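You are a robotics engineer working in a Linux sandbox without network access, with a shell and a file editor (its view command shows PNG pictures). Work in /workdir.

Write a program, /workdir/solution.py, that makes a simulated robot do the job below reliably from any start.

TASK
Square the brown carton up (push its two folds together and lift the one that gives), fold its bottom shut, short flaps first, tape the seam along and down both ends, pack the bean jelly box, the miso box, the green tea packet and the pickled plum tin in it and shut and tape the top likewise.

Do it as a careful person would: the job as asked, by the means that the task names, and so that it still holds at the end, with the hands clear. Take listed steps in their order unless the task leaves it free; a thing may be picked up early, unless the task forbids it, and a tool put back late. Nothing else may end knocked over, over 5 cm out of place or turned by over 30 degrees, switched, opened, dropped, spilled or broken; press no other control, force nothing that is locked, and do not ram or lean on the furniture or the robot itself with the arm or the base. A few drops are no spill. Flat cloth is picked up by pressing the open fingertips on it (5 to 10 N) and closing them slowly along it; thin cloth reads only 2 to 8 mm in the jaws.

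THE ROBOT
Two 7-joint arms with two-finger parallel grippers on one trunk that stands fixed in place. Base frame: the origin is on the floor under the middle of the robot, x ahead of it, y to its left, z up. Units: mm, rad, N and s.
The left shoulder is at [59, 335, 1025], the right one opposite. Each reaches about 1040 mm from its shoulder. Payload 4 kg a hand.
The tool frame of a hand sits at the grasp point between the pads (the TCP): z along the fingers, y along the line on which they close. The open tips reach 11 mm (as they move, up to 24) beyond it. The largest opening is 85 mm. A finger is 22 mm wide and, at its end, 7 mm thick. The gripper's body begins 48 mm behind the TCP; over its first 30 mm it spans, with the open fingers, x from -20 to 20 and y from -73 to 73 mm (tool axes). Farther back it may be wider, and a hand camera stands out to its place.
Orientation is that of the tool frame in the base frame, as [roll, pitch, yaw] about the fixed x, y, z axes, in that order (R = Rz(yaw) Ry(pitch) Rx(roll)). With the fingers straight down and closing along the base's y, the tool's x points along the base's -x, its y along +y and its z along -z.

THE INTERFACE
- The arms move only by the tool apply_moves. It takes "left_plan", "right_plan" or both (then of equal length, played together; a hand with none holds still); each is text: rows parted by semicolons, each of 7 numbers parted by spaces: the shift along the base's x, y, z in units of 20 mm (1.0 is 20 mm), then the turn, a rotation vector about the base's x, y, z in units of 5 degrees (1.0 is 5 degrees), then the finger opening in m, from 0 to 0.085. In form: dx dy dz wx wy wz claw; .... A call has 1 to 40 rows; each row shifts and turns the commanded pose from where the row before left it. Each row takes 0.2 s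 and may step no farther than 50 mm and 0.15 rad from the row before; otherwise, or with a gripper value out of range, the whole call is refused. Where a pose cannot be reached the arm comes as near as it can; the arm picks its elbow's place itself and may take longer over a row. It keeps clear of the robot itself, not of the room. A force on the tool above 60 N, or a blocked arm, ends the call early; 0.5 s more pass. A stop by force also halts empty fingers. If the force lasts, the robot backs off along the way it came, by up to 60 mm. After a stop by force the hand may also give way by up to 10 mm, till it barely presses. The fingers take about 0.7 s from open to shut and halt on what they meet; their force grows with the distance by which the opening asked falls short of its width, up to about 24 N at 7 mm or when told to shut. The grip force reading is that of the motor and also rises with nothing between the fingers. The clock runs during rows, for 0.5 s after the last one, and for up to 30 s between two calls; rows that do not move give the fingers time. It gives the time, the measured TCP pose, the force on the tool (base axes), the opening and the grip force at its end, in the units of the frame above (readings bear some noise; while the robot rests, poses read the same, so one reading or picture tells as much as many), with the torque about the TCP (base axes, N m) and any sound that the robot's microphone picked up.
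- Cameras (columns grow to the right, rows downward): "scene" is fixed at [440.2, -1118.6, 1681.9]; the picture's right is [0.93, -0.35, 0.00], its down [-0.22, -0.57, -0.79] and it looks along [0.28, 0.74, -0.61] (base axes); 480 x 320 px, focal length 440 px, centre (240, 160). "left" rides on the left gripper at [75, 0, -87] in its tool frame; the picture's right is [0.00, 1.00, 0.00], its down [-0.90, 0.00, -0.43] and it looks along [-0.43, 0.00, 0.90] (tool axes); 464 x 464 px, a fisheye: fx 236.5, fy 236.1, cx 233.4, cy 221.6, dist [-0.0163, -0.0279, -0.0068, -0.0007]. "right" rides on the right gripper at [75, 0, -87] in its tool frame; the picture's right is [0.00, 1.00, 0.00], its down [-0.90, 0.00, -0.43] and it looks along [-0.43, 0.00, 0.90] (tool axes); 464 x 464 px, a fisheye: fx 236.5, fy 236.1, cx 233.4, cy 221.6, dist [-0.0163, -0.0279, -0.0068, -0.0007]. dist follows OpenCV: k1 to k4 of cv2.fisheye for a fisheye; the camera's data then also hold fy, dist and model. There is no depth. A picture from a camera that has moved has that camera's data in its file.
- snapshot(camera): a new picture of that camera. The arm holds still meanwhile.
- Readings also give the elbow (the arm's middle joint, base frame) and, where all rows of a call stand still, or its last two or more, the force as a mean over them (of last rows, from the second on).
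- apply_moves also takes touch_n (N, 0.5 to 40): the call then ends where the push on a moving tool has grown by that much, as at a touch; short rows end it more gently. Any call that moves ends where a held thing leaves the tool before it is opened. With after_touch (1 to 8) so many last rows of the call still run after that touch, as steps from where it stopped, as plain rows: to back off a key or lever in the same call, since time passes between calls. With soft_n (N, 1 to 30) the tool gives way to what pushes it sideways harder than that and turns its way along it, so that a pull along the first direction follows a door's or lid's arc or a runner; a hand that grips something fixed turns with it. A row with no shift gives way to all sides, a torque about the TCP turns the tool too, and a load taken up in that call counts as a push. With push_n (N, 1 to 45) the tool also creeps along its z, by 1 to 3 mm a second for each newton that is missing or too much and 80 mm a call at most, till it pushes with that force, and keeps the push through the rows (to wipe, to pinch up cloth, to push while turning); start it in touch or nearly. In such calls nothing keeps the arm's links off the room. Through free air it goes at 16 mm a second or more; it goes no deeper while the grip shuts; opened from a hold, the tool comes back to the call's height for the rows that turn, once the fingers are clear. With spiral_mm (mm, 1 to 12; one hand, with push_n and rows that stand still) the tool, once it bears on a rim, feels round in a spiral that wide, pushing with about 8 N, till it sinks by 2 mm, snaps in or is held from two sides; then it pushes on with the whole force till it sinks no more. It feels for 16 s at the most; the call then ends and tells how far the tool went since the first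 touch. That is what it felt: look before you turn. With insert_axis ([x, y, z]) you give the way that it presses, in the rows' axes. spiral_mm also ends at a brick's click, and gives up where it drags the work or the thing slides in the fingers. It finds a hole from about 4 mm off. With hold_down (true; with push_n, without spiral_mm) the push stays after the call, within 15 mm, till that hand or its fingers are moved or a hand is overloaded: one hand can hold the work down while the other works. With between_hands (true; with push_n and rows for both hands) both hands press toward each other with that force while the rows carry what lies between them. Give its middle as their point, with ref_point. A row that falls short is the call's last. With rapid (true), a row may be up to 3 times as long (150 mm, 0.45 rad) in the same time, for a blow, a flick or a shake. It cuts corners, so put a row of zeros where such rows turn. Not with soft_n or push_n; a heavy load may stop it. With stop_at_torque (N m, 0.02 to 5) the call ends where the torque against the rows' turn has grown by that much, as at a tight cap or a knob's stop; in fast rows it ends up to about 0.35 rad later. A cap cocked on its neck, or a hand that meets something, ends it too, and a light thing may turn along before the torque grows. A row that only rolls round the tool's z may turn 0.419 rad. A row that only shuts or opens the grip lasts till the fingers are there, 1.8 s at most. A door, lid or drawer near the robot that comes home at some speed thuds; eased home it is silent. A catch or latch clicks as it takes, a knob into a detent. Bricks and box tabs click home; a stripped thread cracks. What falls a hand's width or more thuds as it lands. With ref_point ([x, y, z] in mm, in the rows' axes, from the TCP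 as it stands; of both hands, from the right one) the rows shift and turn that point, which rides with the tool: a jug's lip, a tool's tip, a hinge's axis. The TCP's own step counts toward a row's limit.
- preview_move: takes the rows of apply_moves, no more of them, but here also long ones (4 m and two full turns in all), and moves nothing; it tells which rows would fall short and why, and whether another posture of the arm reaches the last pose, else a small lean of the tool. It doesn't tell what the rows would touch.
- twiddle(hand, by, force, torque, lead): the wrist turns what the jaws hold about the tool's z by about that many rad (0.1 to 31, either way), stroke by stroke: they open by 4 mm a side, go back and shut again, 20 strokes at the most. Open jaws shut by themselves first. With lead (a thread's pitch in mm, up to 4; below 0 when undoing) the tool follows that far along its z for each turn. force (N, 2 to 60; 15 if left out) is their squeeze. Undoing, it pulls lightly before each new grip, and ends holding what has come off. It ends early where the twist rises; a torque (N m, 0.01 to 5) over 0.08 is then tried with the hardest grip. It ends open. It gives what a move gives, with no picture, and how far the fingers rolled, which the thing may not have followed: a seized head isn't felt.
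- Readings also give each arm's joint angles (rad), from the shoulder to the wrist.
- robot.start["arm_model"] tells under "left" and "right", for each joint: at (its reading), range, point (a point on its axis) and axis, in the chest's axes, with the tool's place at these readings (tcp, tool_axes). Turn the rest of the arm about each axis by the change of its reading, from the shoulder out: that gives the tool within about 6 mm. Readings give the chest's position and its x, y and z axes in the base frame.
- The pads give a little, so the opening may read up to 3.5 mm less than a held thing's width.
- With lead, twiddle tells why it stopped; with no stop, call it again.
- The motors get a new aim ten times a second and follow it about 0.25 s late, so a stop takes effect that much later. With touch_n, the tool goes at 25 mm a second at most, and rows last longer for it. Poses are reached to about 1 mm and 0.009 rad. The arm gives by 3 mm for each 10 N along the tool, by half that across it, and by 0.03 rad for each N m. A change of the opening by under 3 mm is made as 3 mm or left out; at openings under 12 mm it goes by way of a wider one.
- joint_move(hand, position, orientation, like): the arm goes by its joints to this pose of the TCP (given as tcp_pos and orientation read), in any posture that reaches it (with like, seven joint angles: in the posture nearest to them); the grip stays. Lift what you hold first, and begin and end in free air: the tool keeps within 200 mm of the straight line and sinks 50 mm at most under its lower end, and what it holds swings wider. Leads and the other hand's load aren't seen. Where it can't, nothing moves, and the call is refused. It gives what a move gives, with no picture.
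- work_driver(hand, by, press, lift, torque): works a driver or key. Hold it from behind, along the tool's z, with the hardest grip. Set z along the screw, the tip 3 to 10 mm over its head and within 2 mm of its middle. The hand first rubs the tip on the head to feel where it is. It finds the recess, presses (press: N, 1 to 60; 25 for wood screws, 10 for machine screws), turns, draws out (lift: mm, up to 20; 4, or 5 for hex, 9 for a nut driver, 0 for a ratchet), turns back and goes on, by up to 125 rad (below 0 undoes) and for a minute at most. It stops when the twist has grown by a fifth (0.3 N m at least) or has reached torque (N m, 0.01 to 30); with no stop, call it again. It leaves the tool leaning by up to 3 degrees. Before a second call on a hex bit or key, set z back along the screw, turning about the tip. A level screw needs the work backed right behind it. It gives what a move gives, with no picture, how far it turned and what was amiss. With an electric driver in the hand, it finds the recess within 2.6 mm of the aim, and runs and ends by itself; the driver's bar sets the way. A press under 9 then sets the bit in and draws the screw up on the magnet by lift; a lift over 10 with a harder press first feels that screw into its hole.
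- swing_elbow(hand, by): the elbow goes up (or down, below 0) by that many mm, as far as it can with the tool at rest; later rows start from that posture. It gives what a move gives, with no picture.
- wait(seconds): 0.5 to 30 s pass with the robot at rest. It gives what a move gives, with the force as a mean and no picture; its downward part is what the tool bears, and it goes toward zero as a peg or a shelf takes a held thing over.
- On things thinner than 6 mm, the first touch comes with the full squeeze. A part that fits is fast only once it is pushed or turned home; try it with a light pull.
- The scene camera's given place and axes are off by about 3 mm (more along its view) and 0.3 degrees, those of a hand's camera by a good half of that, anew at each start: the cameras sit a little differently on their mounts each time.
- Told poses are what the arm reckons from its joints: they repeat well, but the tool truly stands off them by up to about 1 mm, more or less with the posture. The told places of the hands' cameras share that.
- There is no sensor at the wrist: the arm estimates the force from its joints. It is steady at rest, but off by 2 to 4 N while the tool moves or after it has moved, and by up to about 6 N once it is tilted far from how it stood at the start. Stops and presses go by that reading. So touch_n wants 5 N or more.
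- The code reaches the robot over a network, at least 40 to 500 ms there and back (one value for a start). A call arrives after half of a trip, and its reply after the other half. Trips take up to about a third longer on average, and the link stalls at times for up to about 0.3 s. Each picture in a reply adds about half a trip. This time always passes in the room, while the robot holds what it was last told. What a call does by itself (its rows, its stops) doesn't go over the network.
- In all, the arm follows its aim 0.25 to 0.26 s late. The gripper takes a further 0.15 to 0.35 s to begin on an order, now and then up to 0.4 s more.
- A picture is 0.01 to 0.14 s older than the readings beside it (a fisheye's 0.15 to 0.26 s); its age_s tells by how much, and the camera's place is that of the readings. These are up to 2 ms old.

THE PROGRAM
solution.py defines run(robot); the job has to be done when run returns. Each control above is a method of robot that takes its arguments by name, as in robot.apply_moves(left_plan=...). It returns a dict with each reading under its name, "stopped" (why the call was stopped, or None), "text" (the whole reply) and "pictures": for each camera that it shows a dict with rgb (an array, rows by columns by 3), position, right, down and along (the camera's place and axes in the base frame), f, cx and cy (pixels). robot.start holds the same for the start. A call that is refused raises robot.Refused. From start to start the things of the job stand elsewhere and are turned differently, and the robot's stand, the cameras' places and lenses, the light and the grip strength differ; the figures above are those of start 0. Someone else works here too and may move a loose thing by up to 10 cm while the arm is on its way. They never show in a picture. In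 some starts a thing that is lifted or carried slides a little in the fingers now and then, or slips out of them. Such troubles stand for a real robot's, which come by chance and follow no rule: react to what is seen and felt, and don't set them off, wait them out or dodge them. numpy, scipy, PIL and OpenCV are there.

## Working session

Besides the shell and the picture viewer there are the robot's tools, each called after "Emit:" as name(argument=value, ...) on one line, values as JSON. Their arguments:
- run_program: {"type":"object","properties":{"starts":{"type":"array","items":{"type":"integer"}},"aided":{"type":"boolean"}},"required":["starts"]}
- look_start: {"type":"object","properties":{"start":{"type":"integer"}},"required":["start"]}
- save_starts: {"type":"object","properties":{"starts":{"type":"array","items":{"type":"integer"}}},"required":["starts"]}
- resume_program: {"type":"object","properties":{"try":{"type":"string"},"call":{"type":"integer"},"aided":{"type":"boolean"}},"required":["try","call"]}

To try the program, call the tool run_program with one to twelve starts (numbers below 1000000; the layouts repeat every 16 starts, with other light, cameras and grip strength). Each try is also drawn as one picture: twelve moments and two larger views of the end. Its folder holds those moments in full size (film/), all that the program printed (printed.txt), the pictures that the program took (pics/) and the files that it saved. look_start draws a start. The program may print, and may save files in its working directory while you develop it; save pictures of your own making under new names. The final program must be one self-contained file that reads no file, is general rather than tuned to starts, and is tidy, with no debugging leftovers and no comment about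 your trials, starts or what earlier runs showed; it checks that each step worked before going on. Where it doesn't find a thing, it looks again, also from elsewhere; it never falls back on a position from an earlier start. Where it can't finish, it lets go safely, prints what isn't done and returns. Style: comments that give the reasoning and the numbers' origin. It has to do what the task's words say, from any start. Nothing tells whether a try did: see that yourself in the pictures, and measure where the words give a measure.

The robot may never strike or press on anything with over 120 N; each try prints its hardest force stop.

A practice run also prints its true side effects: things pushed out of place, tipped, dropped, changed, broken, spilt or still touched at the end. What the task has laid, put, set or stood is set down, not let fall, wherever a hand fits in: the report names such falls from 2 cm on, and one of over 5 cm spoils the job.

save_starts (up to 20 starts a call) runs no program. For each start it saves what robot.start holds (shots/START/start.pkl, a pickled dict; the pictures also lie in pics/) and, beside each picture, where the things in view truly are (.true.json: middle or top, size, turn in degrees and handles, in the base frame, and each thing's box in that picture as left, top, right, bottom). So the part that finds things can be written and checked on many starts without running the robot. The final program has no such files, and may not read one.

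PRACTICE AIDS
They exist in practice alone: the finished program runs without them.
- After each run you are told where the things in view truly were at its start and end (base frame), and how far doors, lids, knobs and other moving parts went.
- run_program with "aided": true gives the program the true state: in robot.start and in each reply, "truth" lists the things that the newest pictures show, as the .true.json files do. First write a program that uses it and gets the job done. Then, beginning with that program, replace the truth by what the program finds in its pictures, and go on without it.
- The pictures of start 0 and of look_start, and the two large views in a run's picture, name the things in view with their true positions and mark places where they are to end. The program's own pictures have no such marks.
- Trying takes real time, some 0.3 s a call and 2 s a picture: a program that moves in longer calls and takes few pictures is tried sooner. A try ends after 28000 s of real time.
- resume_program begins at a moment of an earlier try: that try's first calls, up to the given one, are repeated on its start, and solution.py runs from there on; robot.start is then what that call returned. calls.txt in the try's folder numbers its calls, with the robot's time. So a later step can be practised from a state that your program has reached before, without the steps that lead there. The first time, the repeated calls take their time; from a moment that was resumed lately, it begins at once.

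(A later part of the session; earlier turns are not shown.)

```bash
cd /workdir && sed -n 1,330p src/80_job.py
```

```text
# ---------------------------------------------------------------------------------------
# Knowing where things are
# ---------------------------------------------------------------------------------------

class Scene:
    """Where everything is thought to be, and the looking that keeps that true."""

    def __init__(self, robot):
        self.bot = Bot(robot)
        self.greys = dict.fromkeys(HANDS, GREY)
        self.room = self.carton = None
        self.things = {}    # by name, what lies about
        self.packed = {}    # by name, what is in the carton, in the carton's own frame
        self.grip = None    # while the right hand has the gun: the tool's place and axes in the gun's frame
        self.busy = set()   # the hands that hold flaps down

    def contents(self, carton=None):
        carton = carton or self.carton
        return [thing.turned(carton.axes, carton.centre + carton.axes @ thing.centre) for thing in self.packed.values()]

    def around(self, carton=None, without=()):
        """Everything that can be bumped into. Things that are to stay untouched count larger, by what they may be off."""
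        carton = carton or self.carton
        unexplored = self.room.table + np.r_[70 * Z, np.zeros(12)]
        return np.vstack([self.room.table, self.room.rest, carton.solids() if carton else unexplored]
                         + [thing.solids() for thing in self.contents(carton)]
                         + [thing.solids(9 if name == TRAY else 4) for name, thing in self.things.items() if name not in without])

    def nearest(self, point):
        """The hands, the one with the shorter way to a point first."""
        return sorted(HANDS, key=lambda h: norm(self.bot.arms[h].shoulder - point))

    def view(self, hand):
        self.bot.call("snapshot", camera=hand)
        return View(self.bot.last["pictures"][hand], np.vstack([self.bot.balls(h, False) for h in HANDS]), self.greys[hand])

    def look_at(self, hand, target, turned=0):
        """Takes a hand to where it sees a point from as high above as it can."""
        bot, solids = self.bot, self.around()
        home = bearing(bot.arms[hand].shoulder - target) + turned
        looks = ((plan_look, bot, hand, target, solids, bot.told[hand].gap, (300, 420), (home - 50, home + 50), (0, lean)) for lean in (20, 45, 65))
        bot.begin(best_plan(bot, "look", looks), solids)

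    def stand_back(self, hand):
        """Takes a hand out of the other one's way, to where it sees the carton."""
        solids = self.around()
        look = (plan_look, self.bot, hand, self.carton.centre, solids, self.bot.told[hand].gap)
        self.bot.begin(best_plan(self.bot, "stand back", [look]), solids)

    def hiding(self, name):
        """The blocks that may hide a thing."""
        others = [self.carton, *self.contents(), *self.things.values()]
        return np.vstack([NOTHING] + [thing.solids() for thing in others if thing and thing.name not in (name, TRAY)])

    def search(self, guesses, views, reach=120, swing=30):
        """Finds a thing near one of some guesses; where these views don't show it, free hands look again from elsewhere.

        Gives the thing, and whether the hands could stay where they were.
        """
        name, centre = guesses[0].name, guesses[0].centre
        hands = [h for h in self.nearest(centre) if h not in self.busy | self.bot.carrying]
        for again, turned in enumerate((0, 60, -60, 0, 120, None)):
            thing, fit = find(views, guesses, self.hiding(name), reach + 40 * again, min(swing + 30 * again, 180), self.bot.random)
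            # It takes less to show that a thing is where it was.
            if fit.convincing(0.33 if near(thing, guesses[0]) else 0.44 - 0.015 * again):
                return thing, not again
            if turned is None or not hands:
                raise Trouble("I could not find the " + name)
            hand = hands[again // 3 % len(hands)]
            with contextlib.suppress(NoWay):
                self.look_at(hand, centre, turned)
            views = [self.view(hand)]

    def review(self, views, but):
        """Looks at whatever else lies near the hands. Tells whether all of it is still where it was."""
        still = True
        for name, thing in self.things.items():
            if name != but and min(distance(self.bot.place(h), thing.solids()) for h in HANDS) < 170:
                seen, fit = find(views, [thing], self.hiding(name), 110, 30, self.bot.random)
                if fit.convincing(0.55):
                    self.things[name], still = seen, still and near(seen, thing, 8, 180 if name == TIN else 6)
        return still

    def survey(self):
        """The tray is looked for on the table's left third, the carton on its middle and the gun on its right."""
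        room = self.room = find_room([View(picture) for picture in self.bot.robot.start["pictures"].values()])
        at = lambda left, depth=180: room.corner + room.deep * col(depth) + room.leftward * col(left)
        for hand, left in zip(HANDS, (-330, -950)):
            self.look_at(hand, at(left))
        views, random = [], self.bot.random
        for hand in HANDS:
            view = self.view(hand)
            self.greys[hand] = view.grey(at(random.uniform(-1350, -20, 3000), random.uniform(30, 400, 3000)))
            views.append(view.against(self.greys[hand]))
        # Flat cartons lie with their bottom flaps toward the packer.
        flat = Carton(at(-650), np.column_stack([room.leftward, Z, room.deep]), 2).resting()
        carton = self.search([flat], views, 250, 50)[0]
        for name, left, swing in ((GUN, -950, 90), (TRAY, -330, 90)):
            self.things[name] = self.search([Thing(name, at(left), turn(Z, room.yaw)).resting()], views, 250, swing)[0]
        for name in GOODS:
            guess = Thing(name, self.things[TRAY].centre, self.things[TRAY].axes).resting(TABLE + TRAY_FLOOR)
            self.things[name] = self.search([guess], views, 120, 90)[0]
        self.carton = carton

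    def see_carton(self, *rivals):
        """Looks where the carton is, or whether one of these rival states is nearer the truth.

        Tells whether the hands, and the things beside them, have stayed where they were.
        """
        views = [self.view(h) for h in HANDS]
        if not self.busy:
            self.carton, stayed = self.search([self.carton, *rivals], views)
            return stayed and self.review(views, "carton")
        # Held down, it can't have gone far; and the hands that hold it may see next to nothing of it.
        carton, fit = find(views, [self.carton], NOTHING, 10, 4, self.bot.random)
        if fit.convincing() and near(carton, self.carton, 40, 15):
            self.carton = carton
        return True

    def see_flaps(self, walls):
        """Measures how far some upper flaps are folded, and gives the least of their angles."""
        views = [self.view(h) for h in HANDS]
        for wall in walls:
            state = lambda n: self.carton.folded(wall, n[3]).moved(n * (1, 1, 1, 0))
            fits = [Fit(views, lambda n: state(n).looks(), Carton.colours, (0, 0, 0, angle), (5, 5, 3, 7), NOTHING, self.bot.random)
                    for angle in range(0, 91, 10)]
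            # Without clear evidence to the contrary, the flap is where it should be.
            best = max(fits, key=lambda f: f.worth - min(abs(f.numbers[3] - self.carton.flaps[1, wall]) / 4, 5))
            if best.convincing():
                self.carton = state(best.numbers)
        return self.carton.flaps[1, walls].min()

    def see_thing(self, name, hand):
        """The same for any other thing."""
        views = [self.view(hand)]
        self.things[name], stayed = self.search([self.things[name]], views, swing=45)
        return stayed and self.review(views, name)

    def hold_gun(self, grip):
        """Notes how the right hand holds the gun, or (None) that it doesn't."""
        self.grip = grip
        self.bot.arms["right"].load = (np.zeros((0, 5)) if grip is None
                                       else np.hstack([(GUN_BALLS[:, :3] - grip[0]) @ grip[1], GUN_BALLS[:, 3:]]))

    def see_grip(self):
        """Between the pads the gun can slide two ways and pivot. Tells whether its roller is still where it was."""
        place, tool, grip, view = self.bot.place("right"), self.bot.tool("right"), self.grip, self.view("right")
        slid = lambda n: (grip[0] + vec(n[0], 0, n[1]), turn(Y, n[2]) @ grip[1])

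        def gun(held):
            return Thing(GUN, place - tool @ held[1].T @ held[0], tool @ held[1].T)

        fits = [Fit([view], lambda n: gun(slid(n)).looks(), gun(grip).colours, (along, 0, pivot), (5, 5, 4), NOTHING, self.bot.random)
                for pivot in range(-32, 33, 8) for along in (-20, 0, 20)]
        best = max(fits, key=lambda f: f.worth - norm(f.numbers) / 4)
        if best.support < 0.45:
            raise Trouble("the tape gun is not in the hand as it should be")
        self.hold_gun(slid(best.numbers))
        roller = [held.centre + held.axes @ ROLLER for held in (gun(grip), gun(self.grip))]
        return norm(roller[1] - roller[0]) < 5


# ---------------------------------------------------------------------------------------
# The job
# ---------------------------------------------------------------------------------------

class Job(Scene):
    def __init__(self, robot):
        super().__init__(robot)
        self.spot = self.seam = self.holding = None
        self.gun_home = self.gun_taken = None       # where the gun belongs, and where it was picked up

    def prepare(self, what, plans, name="carton", hand=None):
        """Plans a step and goes to its start. There, and again just above a thing, it looks whether that has been moved."""
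        def unmoved():
            stayed = self.see_thing(name, hand) if hand else self.see_carton()
            return stayed and plan.follow(planned, self.things.get(name, self.carton))

        for _ in range(5):
            planned, plan = self.things.get(name, self.carton), best_plan(self.bot, what, plans())
            self.bot.begin(plan, self.around())
            if unmoved():
                if "hover" not in plan.stages:
                    return plan
                self.bot.play(plan, "hover")
                if unmoved():
                    return plan
        raise Trouble("the %s kept moving" % name)

    def check_squeeze(self, leftward, least):
        """Whether something between the hands holds them apart, by least mm more than they were told."""
        bot = self.bot
        return sum(SIDE[h] * (bot.place(h) - bot.told[h].place) @ leftward for h in HANDS) > least

    def check_there(self, hand, slack):
        """Whether nothing keeps a hand more than slack mm from where it was told to be."""
        return norm(self.bot.place(hand) - self.bot.told[hand].place) < slack

    def check_heard(self, sound, plan, *stages, **options):
        """Whether playing these stages makes a sound."""
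        before = self.bot.heard.count(sound)
        self.bot.play(plan, *stages, **options)
        return self.bot.heard.count(sound) > before

    def check_gap(self, hand, width):
        return -4.5 < self.bot.gap(hand) - width < 3

    def take(self, plan, stage, hand, width):
        """Goes down round a thing, feeling for anything in the way, and grips it."""
        bot = self.bot
        if not bot.play(plan, stage, step=8, touch_n=9):
            bot.grip(**{hand: 0})
            if self.check_gap(hand, width):
                return
        bot.go({hand: plan.poses("hover")[hand]})
        raise Trouble("the fingers did not get hold of it")

    def choose_spot(self):
        """Where the standing carton is worked on, and which way its seam runs.

        It has to stand on the table, clear of tray and gun, within both arms' reach; and the right
        wrist's straight way of 510 mm while taping has to stay in the ring that the wrist can reach.
        """
        room, arms = self.room, self.bot.arms
        depth, left, seam = (a.ravel() for a in np.meshgrid(np.arange(100, 260, 10), np.arange(-1300, -200, 10), np.arange(-60, 21, 3)))
        centre = room.corner + room.deep * col(depth) + room.leftward * col(left)
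        far, across = heading(seam), heading(seam + 90)
        outline = centre[:, None] + np.stack([far * a * LONG / 2 + across * b * WIDE / 2
                                              for a in (-1, 0, 1) for b in (-1, 0, 1)], 1)
        wrist = [centre + far * a - across * 268 + Z * z - arms["right"].shoulder
                 for a, z in ((170, 480), (-200, 480), (-390, 290))]
        handle = centre[:, None] - far[:, None] * col([280, 330, 380]) + Z * 250
        span = {h: norm(level(centre - arms[h].shoulder)) for h in HANDS}
        scores = np.array([(room.depth(outline).min(1) + 35) / 20, (distance(outline, self.things[TRAY].solids()).min(1) - 15) / 35,
                           (distance(outline + Z * 30, self.things[GUN].solids()).min(1) - 30) / 50, (distance(handle, room.rest).min(1) - 20) / 30,
                           (REACH[1] - norm(wrist[0])) / 40, (np.minimum(norm(wrist[1]), norm(wrist[2])) - REACH[0]) / 42])
        merit = np.minimum(scores.min(0), 1) - np.maximum(span["left"], span["right"] - 80) / 300 - np.abs(seam + 30) / 300
        self.spot, self.seam = centre[merit.argmax()], float(seam[merit.argmax()])

    def handier(self):
        """Where a push on its far edge can take the flat carton so that its folds are nearer to the arms and have room."""
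        carton, room = self.carton, self.room
        length, yaw, slip = (a.ravel() for a in np.meshgrid(np.arange(40, 170, 10), np.arange(-36, 37, 3), np.arange(-15, 16, 5)))
        start = bearing(carton.axes[:, 2])
        way = -heading(start + yaw / 2 + slip) * col(length)

        def at(t, along, far):
            return carton.centre + way * t + heading(start + yaw * t + 90) * along + heading(start + yaw * t) * far

        half = (LONG + WIDE) / 2
        sides = lambda t: np.stack([at(t, a, f) for a in (-half, half) for f in np.linspace(-1, 1, 9) * (HIGH / 2 + FLAP)], 1)
        gaps = [distance(sides(t), np.vstack([self.things[TRAY].solids(), self.things[GUN].solids()])).min(1) for t in (0.3, 0.6, 1)]
        folds = {h: at(1, half * SIDE[h], 0) for h in HANDS}
        # An arm that leans by 30 degrees reaches 860 mm over the table; a turn takes 3 mm of way for each degree.
        scores = ([(930 - norm(level(folds[h] - self.bot.arms[h].shoulder))) / 70 for h in HANDS]
                  + [(room.depth(folds[h]) - 45) / 20 for h in HANDS]
                  + [gaps[0] / 10, gaps[1] / 15, gaps[2] / 50, np.where(3 * np.abs(yaw) > length, -9, 9)])
        best = (np.minimum(1, np.min(scores, 0)) - length / 800 - np.abs(yaw) / 300 - np.abs(slip) / 150).argmax()
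        return carton.turned(turn(Z, yaw[best]), carton.centre + way[best])

    def squarings(self):
        # Leaning over at 135 degrees, the left wall must pass above the tray and what is on it.
        carton = self.carton
        fold = carton.wall(0)[0] + carton.axes[:, 0] * LONG / 2
        free = distance(fold + carton.axes[:, 2] * col(np.linspace(-127, 127, 9)), self.things[TRAY].solids()).min()
        return ((plan_squaring, carton, slide, self.around) for slide in np.clip(np.array([75, 120, 45]) - free, 0, 110))

    def slide_carton(self):
        bot, hand = self.bot, self.nearest(self.carton.centre)[0]
        self.stand_back(OTHER[hand])
        plan = self.prepare("slide the carton", lambda: [(plan_slide, hand, self.carton, self.handier(), self.around)])
        bot.play(plan, "down")
        bot.play(plan, "push", step=6, angle=0.03)
        bot.play(plan, "leave")
        self.carton = plan.outcome()
        self.see_carton()

    def lift_fold(self, higher):
        """Pushes the flat carton's folds together and lifts the one that gives, with the right tips so many mm higher than usual."""
        bot = self.bot
        plan, leftward = self.prepare("square the carton", self.squarings), self.carton.axes[:, 0]
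        bot.play(plan, "down")
        bot.play(plan, "low", step=4)
        if not all(self.check_there(h, 4) for h in HANDS):
            bot.retreat()
            raise NoWay("something lies beside the carton's folds")
        # Heights count to a millimetre here, so the arms' own small misses are made up for.
        shift = {h: Z * (bot.told[h].place[2] - bot.place(h)[2] + higher * (h == "right")) for h in HANDS}
        for stage, least in (("squeeze", 8), ("crack", 6)):
            bot.play(plan, stage, shift=shift, step=3)
            if not self.check_squeeze(leftward, least):
                bot.retreat()
                return
        bot.play(plan, "raise", step=7, angle=0.06)
        bot.play(plan, "let go", step=25)
        bot.play(plan, "beyond", step=8)
        bot.call("wait", seconds=15)    # card creeps: the creases take their set only after some seconds
        bot.play(plan, "back", step=8)
        bot.play(plan, "leave")
        flat, self.carton = self.carton, plan.outcome().but(skew=88).resting()
        self.see_carton(flat)

    def square(self):
        """A tip that is too high passes over the fold, one that is too low gives it no lever: so other heights are tried.

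        Where the hands can't get at both folds, the carton is first slid toward the table's edge.
        """
        heights = [0, -1.3, 1.3, -2.6, 0]
        for _ in range(8):
            if self.carton.skew > 70 or not heights:
                break
            try:
                self.lift_fold(heights[0])
                del heights[0]
            except NoWay:
                self.slide_carton()
        if self.carton.skew < 70:
            raise Trouble("the carton's fold did not give")

    def quarter_turn(self, index, end):
        """Turns the carton about one of its axes (by index) toward having its end (+1 or -1) up."""
        def plans():
            carton = self.carton
            axis = carton.axes[:, index] * np.sign(carton.axes[:, index] @ heading(self.room.yaw / 2 + 90))
            senses = [s for s in (1, -1) if (turn(axis, 90 * s) @ carton.axes[:, 2])[2] * end > -0.5]
            wanted = wrap(self.seam + 90 * index - bearing(axis), 180)
            for yaw, spot in ((np.clip(wanted, -25, 25), self.spot), (0, carton.centre)):
                for driver, sense in itertools.product(self.nearest(carton.centre), senses):
```

```bash
cd /workdir && sed -n 331,600p src/80_job.py; cat src/90_run.py
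```

```text
                    yield (plan_quarter_turn, carton, axis, sense, driver, yaw, spot, self.around)

        plan = self.prepare("turn the carton", plans)
        self.bot.play(plan, "near")
        self.bot.play(plan, "take", step=5)
        self.bot.play(plan, "turn", step=12, angle=0.07)
        self.bot.play(plan, "set", step=5)
        self.bot.play(plan, "leave")
        unturned, self.carton = self.carton, plan.outcome()
        self.see_carton(unturned.but(centre=level(self.carton.centre, unturned.centre[2])))

    def stand(self, end):
        """Turns the carton till its end (+1 or -1, in its present frame) is up."""
        for _ in range(5):
            upright = self.carton.axes[2]
            if upright[2] * end > 0.7:
                return
            self.quarter_turn(0 if abs(upright[1]) > 0.7 else 1, end)
        raise Trouble("the carton would not turn")

    def put_in_place(self):
        """Draws the standing carton to the spot, its seam the right way; and sets it square, unless tape does that."""
        def plans():
            carton = self.carton
            upright = [i for i in range(4) if carton.flaps[1, i] < 15]
            for yaw in sorted((self.seam, self.seam + 180), key=lambda a: abs(wrap(a - bearing(carton.axes[:, 0])))):
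                goal = carton.turned(turn(Z, yaw - bearing(carton.axes[:, 0])), level(self.spot, carton.centre[2]))
                for wall in sorted(upright, key=lambda i: norm(carton.wall(i)[0] - bot.arms[hand].shoulder) + 100 * (i % 2)):
                    walls = {hand: wall, OTHER[hand]: (wall + 2) % 4} if both else {hand: wall}
                    yield plan_drag, walls, carton, goal.but(skew=90) if both else goal, self.around

        bot = self.bot
        for attempt in range(5):
            self.carton = self.carton.facing(self.seam)
            off, turned = norm(level(self.carton.centre - self.spot)), abs(bearing(self.carton.axes[:, 0]) - self.seam)
            askew = self.carton.flaps[0].min() < 45 and abs(self.carton.skew - 90) > 2.2 + attempt / 4
            if off < 14 and turned < 4 and not askew:
                return
            both = askew and off < 40 and turned < 12
            hand = self.nearest(self.spot)[1 if both else 0]
            if not both:
                self.stand_back(OTHER[hand])
            plan = self.prepare("move the carton", plans)
            bot.play(plan, "near", step=12)
            bot.grip(**dict.fromkeys(plan.ways, 0))
            bot.play(plan, "drag", "set", gap=0, step=12, angle=0.07)
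            bot.grip(**dict.fromkeys(plan.ways, 26))
            bot.play(plan, "leave")
            self.carton = plan.outcome()
            self.see_carton()
        raise Trouble("the carton would not go to its place")

    def deepest(self, wall):
        """How far a short flap can be folded in before its tip meets what is packed."""
        inward = self.carton.axes[:, 0] * (2 - wall)
        tops = [corners(thing.solids())[..., 2].max() for thing in self.contents() if (thing.centre - self.carton.centre) @ inward > 0]
        room = self.carton.flap(wall)[0][2] - max(tops, default=0) - 3
        return 90 + np.degrees(np.arcsin(min(room / FLAP, 0.45)))

    def crease(self):
        """Folds each short flap in, so that it stays more than half shut."""
        bot = self.bot
        for _ in range(5):
            self.put_in_place()
            wall = min((1, 3), key=lambda i: (self.carton.flaps[1, i] > 45, self.deepest(i)))
            if self.carton.flaps[1, wall] > 45:
                return
            hand = self.nearest(self.carton.centre)[0]
            if self.carton.flaps[1].max() < 10:
                self.stand_back(OTHER[hand])
            plan = self.prepare("fold a short flap", lambda: [(plan_crease, hand, self.carton, wall, self.deepest(wall) - less, self.around)
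                                                             for less in (0, 8)])
            bot.play(plan, "near")
            bot.play(plan, "fold", step=6, angle=0.06)
            if self.check_there(hand, 9):
                bot.call("wait", seconds=8)     # for the crease to take its set
            bot.play(plan, "leave", step=12)
            self.carton = plan.outcome()
            self.see_flaps([wall])
        raise Trouble("a short flap would not fold")

    def shut(self):
        """Folds the upper flaps, short ones first, and leaves the left hand holding them."""
        self.crease()
        bot = self.bot
        holder, helper = self.nearest(self.carton.centre)
        plan = self.prepare("hold the short flaps down",
                            lambda: [(plan_span, holder, self.carton, wall, self.around) for wall in sorted((1, 3), key=self.deepest)])
        bot.play(plan, "near")
        bot.play(plan, "catch", "span", step=5, angle=0.05)
        self.carton, self.busy = plan.outcome(), {holder}
        first = self.prepare("fold a long flap", lambda: [(plan_long_flap, helper, self.carton, self.around, bot.told[holder])])
        bot.play(first, "near", only=helper, step=10)
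        bot.play(first, "bend", "fold", "press", only=helper, step=6, angle=0.06)
        bot.play(first, "withdraw", only=holder)
        if helper == "left":
            bot.play(first, "turn", only=helper, step=6)
        self.carton, self.busy = first.outcome(), {helper}
        later = bot.arms["left"].balls(first.joints["left"][-1], 62) if helper == "left" else bot.balls("right")
        second = self.prepare("fold a long flap", lambda: [(plan_long_flap, holder, self.carton, self.around, None, later)])
        bot.play(second, "near", step=10)
        bot.play(second, "bend", "fold", "press", "turn", step=6, angle=0.06)
        folds = {helper: first, holder: second}
        bot.play(folds["left"], "spread", "hold", only="left", step=5)
        bot.play(folds["right"], "leave", only="right")
        self.holding, self.busy = folds["left"].poses("spread")["left"][-1], {"left"}
        self.carton = self.carton.folded([0, 1, 2, 3], 90)
        self.see_carton()

    def slide_gun(self, goal):
        """goal() gives where the gun is to lie."""
        bot = self.bot
        plan = self.prepare("slide the tape gun", lambda: [(plan_gun_slide, self.things[GUN], goal(), self.around(without=[GUN]))], GUN, "right")
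        self.take(plan, "on", "right", 22)
        bot.play(plan, "slide", gap=0, step=8, angle=0.04)
        bot.grip(right=50)
        bot.play(plan, "leave")
        self.things[GUN] = plan.outcome()

    def take_gun(self):
        """The gun is carried by a steep grip; where the arm doesn't reach that, it first slides the gun nearer."""
        def excess():
            way = bot.arms["right"].shoulder - at_gun(self.things[GUN], grip, 0).back(WRIST).place
            return unit(level(way)), norm(way) - REACH[1] + 20

        def nearer():
            home.append(self.things[GUN])
            return home[-1].turned(np.eye(3), home[-1].centre + excess()[0] * (excess()[1] + 15))

        bot, grip, home = self.bot, gun_grip(), []
        if excess()[1] > 0:
            self.slide_gun(nearer)
            self.gun_home = self.gun_home or home[-1]
        plan = self.prepare("take the tape gun", lambda: [(plan_gun, self.things[GUN], grip, self.around())], GUN, "right")
        self.take(plan, "on", "right", 22)
        self.gun_taken = self.things.pop(GUN)
        self.hold_gun(grip)
        bot.carrying.add("right")
        bot.play(plan, "up", gap=0, step=10)
        self.see_grip()

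    def tape(self):
        bot, solids = self.bot, self.around()
        for _ in range(4):
            plan = best_plan(bot, "tape the seam", [(plan_tape, self.carton, self.grip, self.holding, solids)])
            bot.begin(plan, solids)
            if self.see_grip():
                break
        bot.play(plan, "stick", "on", step=6, angle=0.05)
        bot.play(plan, "make way", step=12)
        bot.play(plan, "brace", step=6)
        bot.play(plan, "along", "off", step=7, angle=0.05)
        if not any(self.check_heard("snap", plan, stage, step=4, angle=0.03) for stage in ("cut", "cut again")):
            raise Trouble("the blade did not cut the tape")
        bot.play(plan, "leave", step=10)
        bot.play(plan, "let go")
        self.busy = set()

    def put_gun_back(self):
        bot, solids = self.bot, self.around()
        self.see_grip()
        self.stand_back("left")
        for _ in range(4):
            grip = self.grip
            self.hold_gun(None)     # the plan is to bring the gun to the table, not to keep it clear of it
            plan = best_plan(bot, "put the tape gun back", [(plan_gun, self.gun_taken, grip, solids, 0)])
            self.hold_gun(grip)
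            bot.begin(plan, solids)
            if self.see_grip():
                break
        lying = plan.poses("on")["right"][0]
        bot.go({"right": [lying + Z * 15]})
        bot.go({"right": [lying + Z * -2]}, step=3)
        bot.carrying.clear()
        self.hold_gun(None)
        self.things[GUN] = self.gun_taken
        bot.grip(right=50)
        bot.go({"right": [p.opened(50) for p in plan.poses("start", "hover")["right"][::-1]]})
        self.see_thing(GUN, "right")

    def slide_gun_home(self):
        if self.gun_home:
            self.slide_gun(lambda: self.gun_home)

    def foot(self, name):
        """Where a thing is to stand. The hand fits in only on the carton's middle line, so there are two stacks.

        They are kept as low as can be, for the short flaps must dip in to take a crease.
        """
        carton, rest = self.carton, [name] + [other for other in GOODS if other in self.things and other != name]
        tops = {half: sum(t.outline()[0][2] for t in self.packed.values() if t.centre[0] * half > 0) for half in (1, -1)}
        heights = np.array([self.things[other].outline()[0][2] for other in rest])
        halves = min(itertools.product((1, -1), repeat=len(rest)),
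                     key=lambda halves: max(top + heights @ np.equal(halves, half) for half, top in tops.items()))
        return carton.centre + carton.axes[:, 0] * halves[0] * 46 + Z * (SUNK - HIGH / 2 + tops[halves[0]])

    def pack(self, name):
        bot = self.bot
        hand, other = self.nearest(self.things[name].centre)
        self.stand_back(other)
        self.see_carton()
        carton = self.carton
        plan = self.prepare("pack the " + name, lambda: [(plan_pack, hand, self.things[name], carton, self.foot(name),
                                                          self.around(without=[TRAY]), self.around(without=[name]))], name, hand)
        width = self.things[name].outline()[0][1]
        self.take(plan, "near", hand, width)
        bot.carrying.add(hand)
        bot.play(plan, "lift", gap=0, step=12)
        plan.follow(carton, carton)
        bot.play(plan, "carry", gap=0, step=18)
        bot.play(plan, "in", gap=0, step=10)
        bot.play(plan, "down", gap=0, step=4, shift={hand: -3 * Z}, touch_n=7)
        bot.carrying.clear()
        bot.grip(**{hand: width + 9})
        bot.play(plan, "leave", step=15)
        del self.things[name]
        self.packed[name] = plan.result.turned(carton.axes.T, (plan.result.centre - carton.centre) @ carton.axes)

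    def manage(self, name, step):
        """Tells whether a step got done. After trouble it is begun anew, from how things then stand."""
        for _ in range(3):
            try:
                step()
                return True
            except Trouble as trouble:
                print("As I went to %s: %s." % (name, trouble))
                with contextlib.suppress(Trouble):
                    self.bot.retreat()
        return False

    def give_up(self):
        with contextlib.suppress(Trouble):
            if self.grip:
                self.put_gun_back()

    def steps(self):
        seal = lambda end: [("shut the " + end, self.shut), ("take the tape gun", self.take_gun),
                            ("tape the " + end, self.tape), ("put the tape gun back", self.put_gun_back)]
        return ([("find the things", self.survey), ("choose where to work", self.choose_spot), ("square the carton", self.square),
                 ("stand the carton bottom up", lambda: self.stand(-1)), ("put it in place", self.put_in_place)]
                + seal("bottom")
                + [("turn the carton over", lambda: self.stand(-1)), ("put it in place", self.put_in_place)]
                + [("pack the " + name, lambda name=name: self.pack(name)) for name in GOODS]
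                + seal("top") + [("slide the tape gun home", self.slide_gun_home)])


def run(robot):
    job = Job(robot)
    steps = job.steps()
    for k, (name, step) in enumerate(steps):
        if not job.manage(name, step):
            job.give_up()
            print("Not done: %s." % "; ".join(name for name, _ in steps[k:]))
            return
    print("The carton is packed, and taped shut at both ends.")
```

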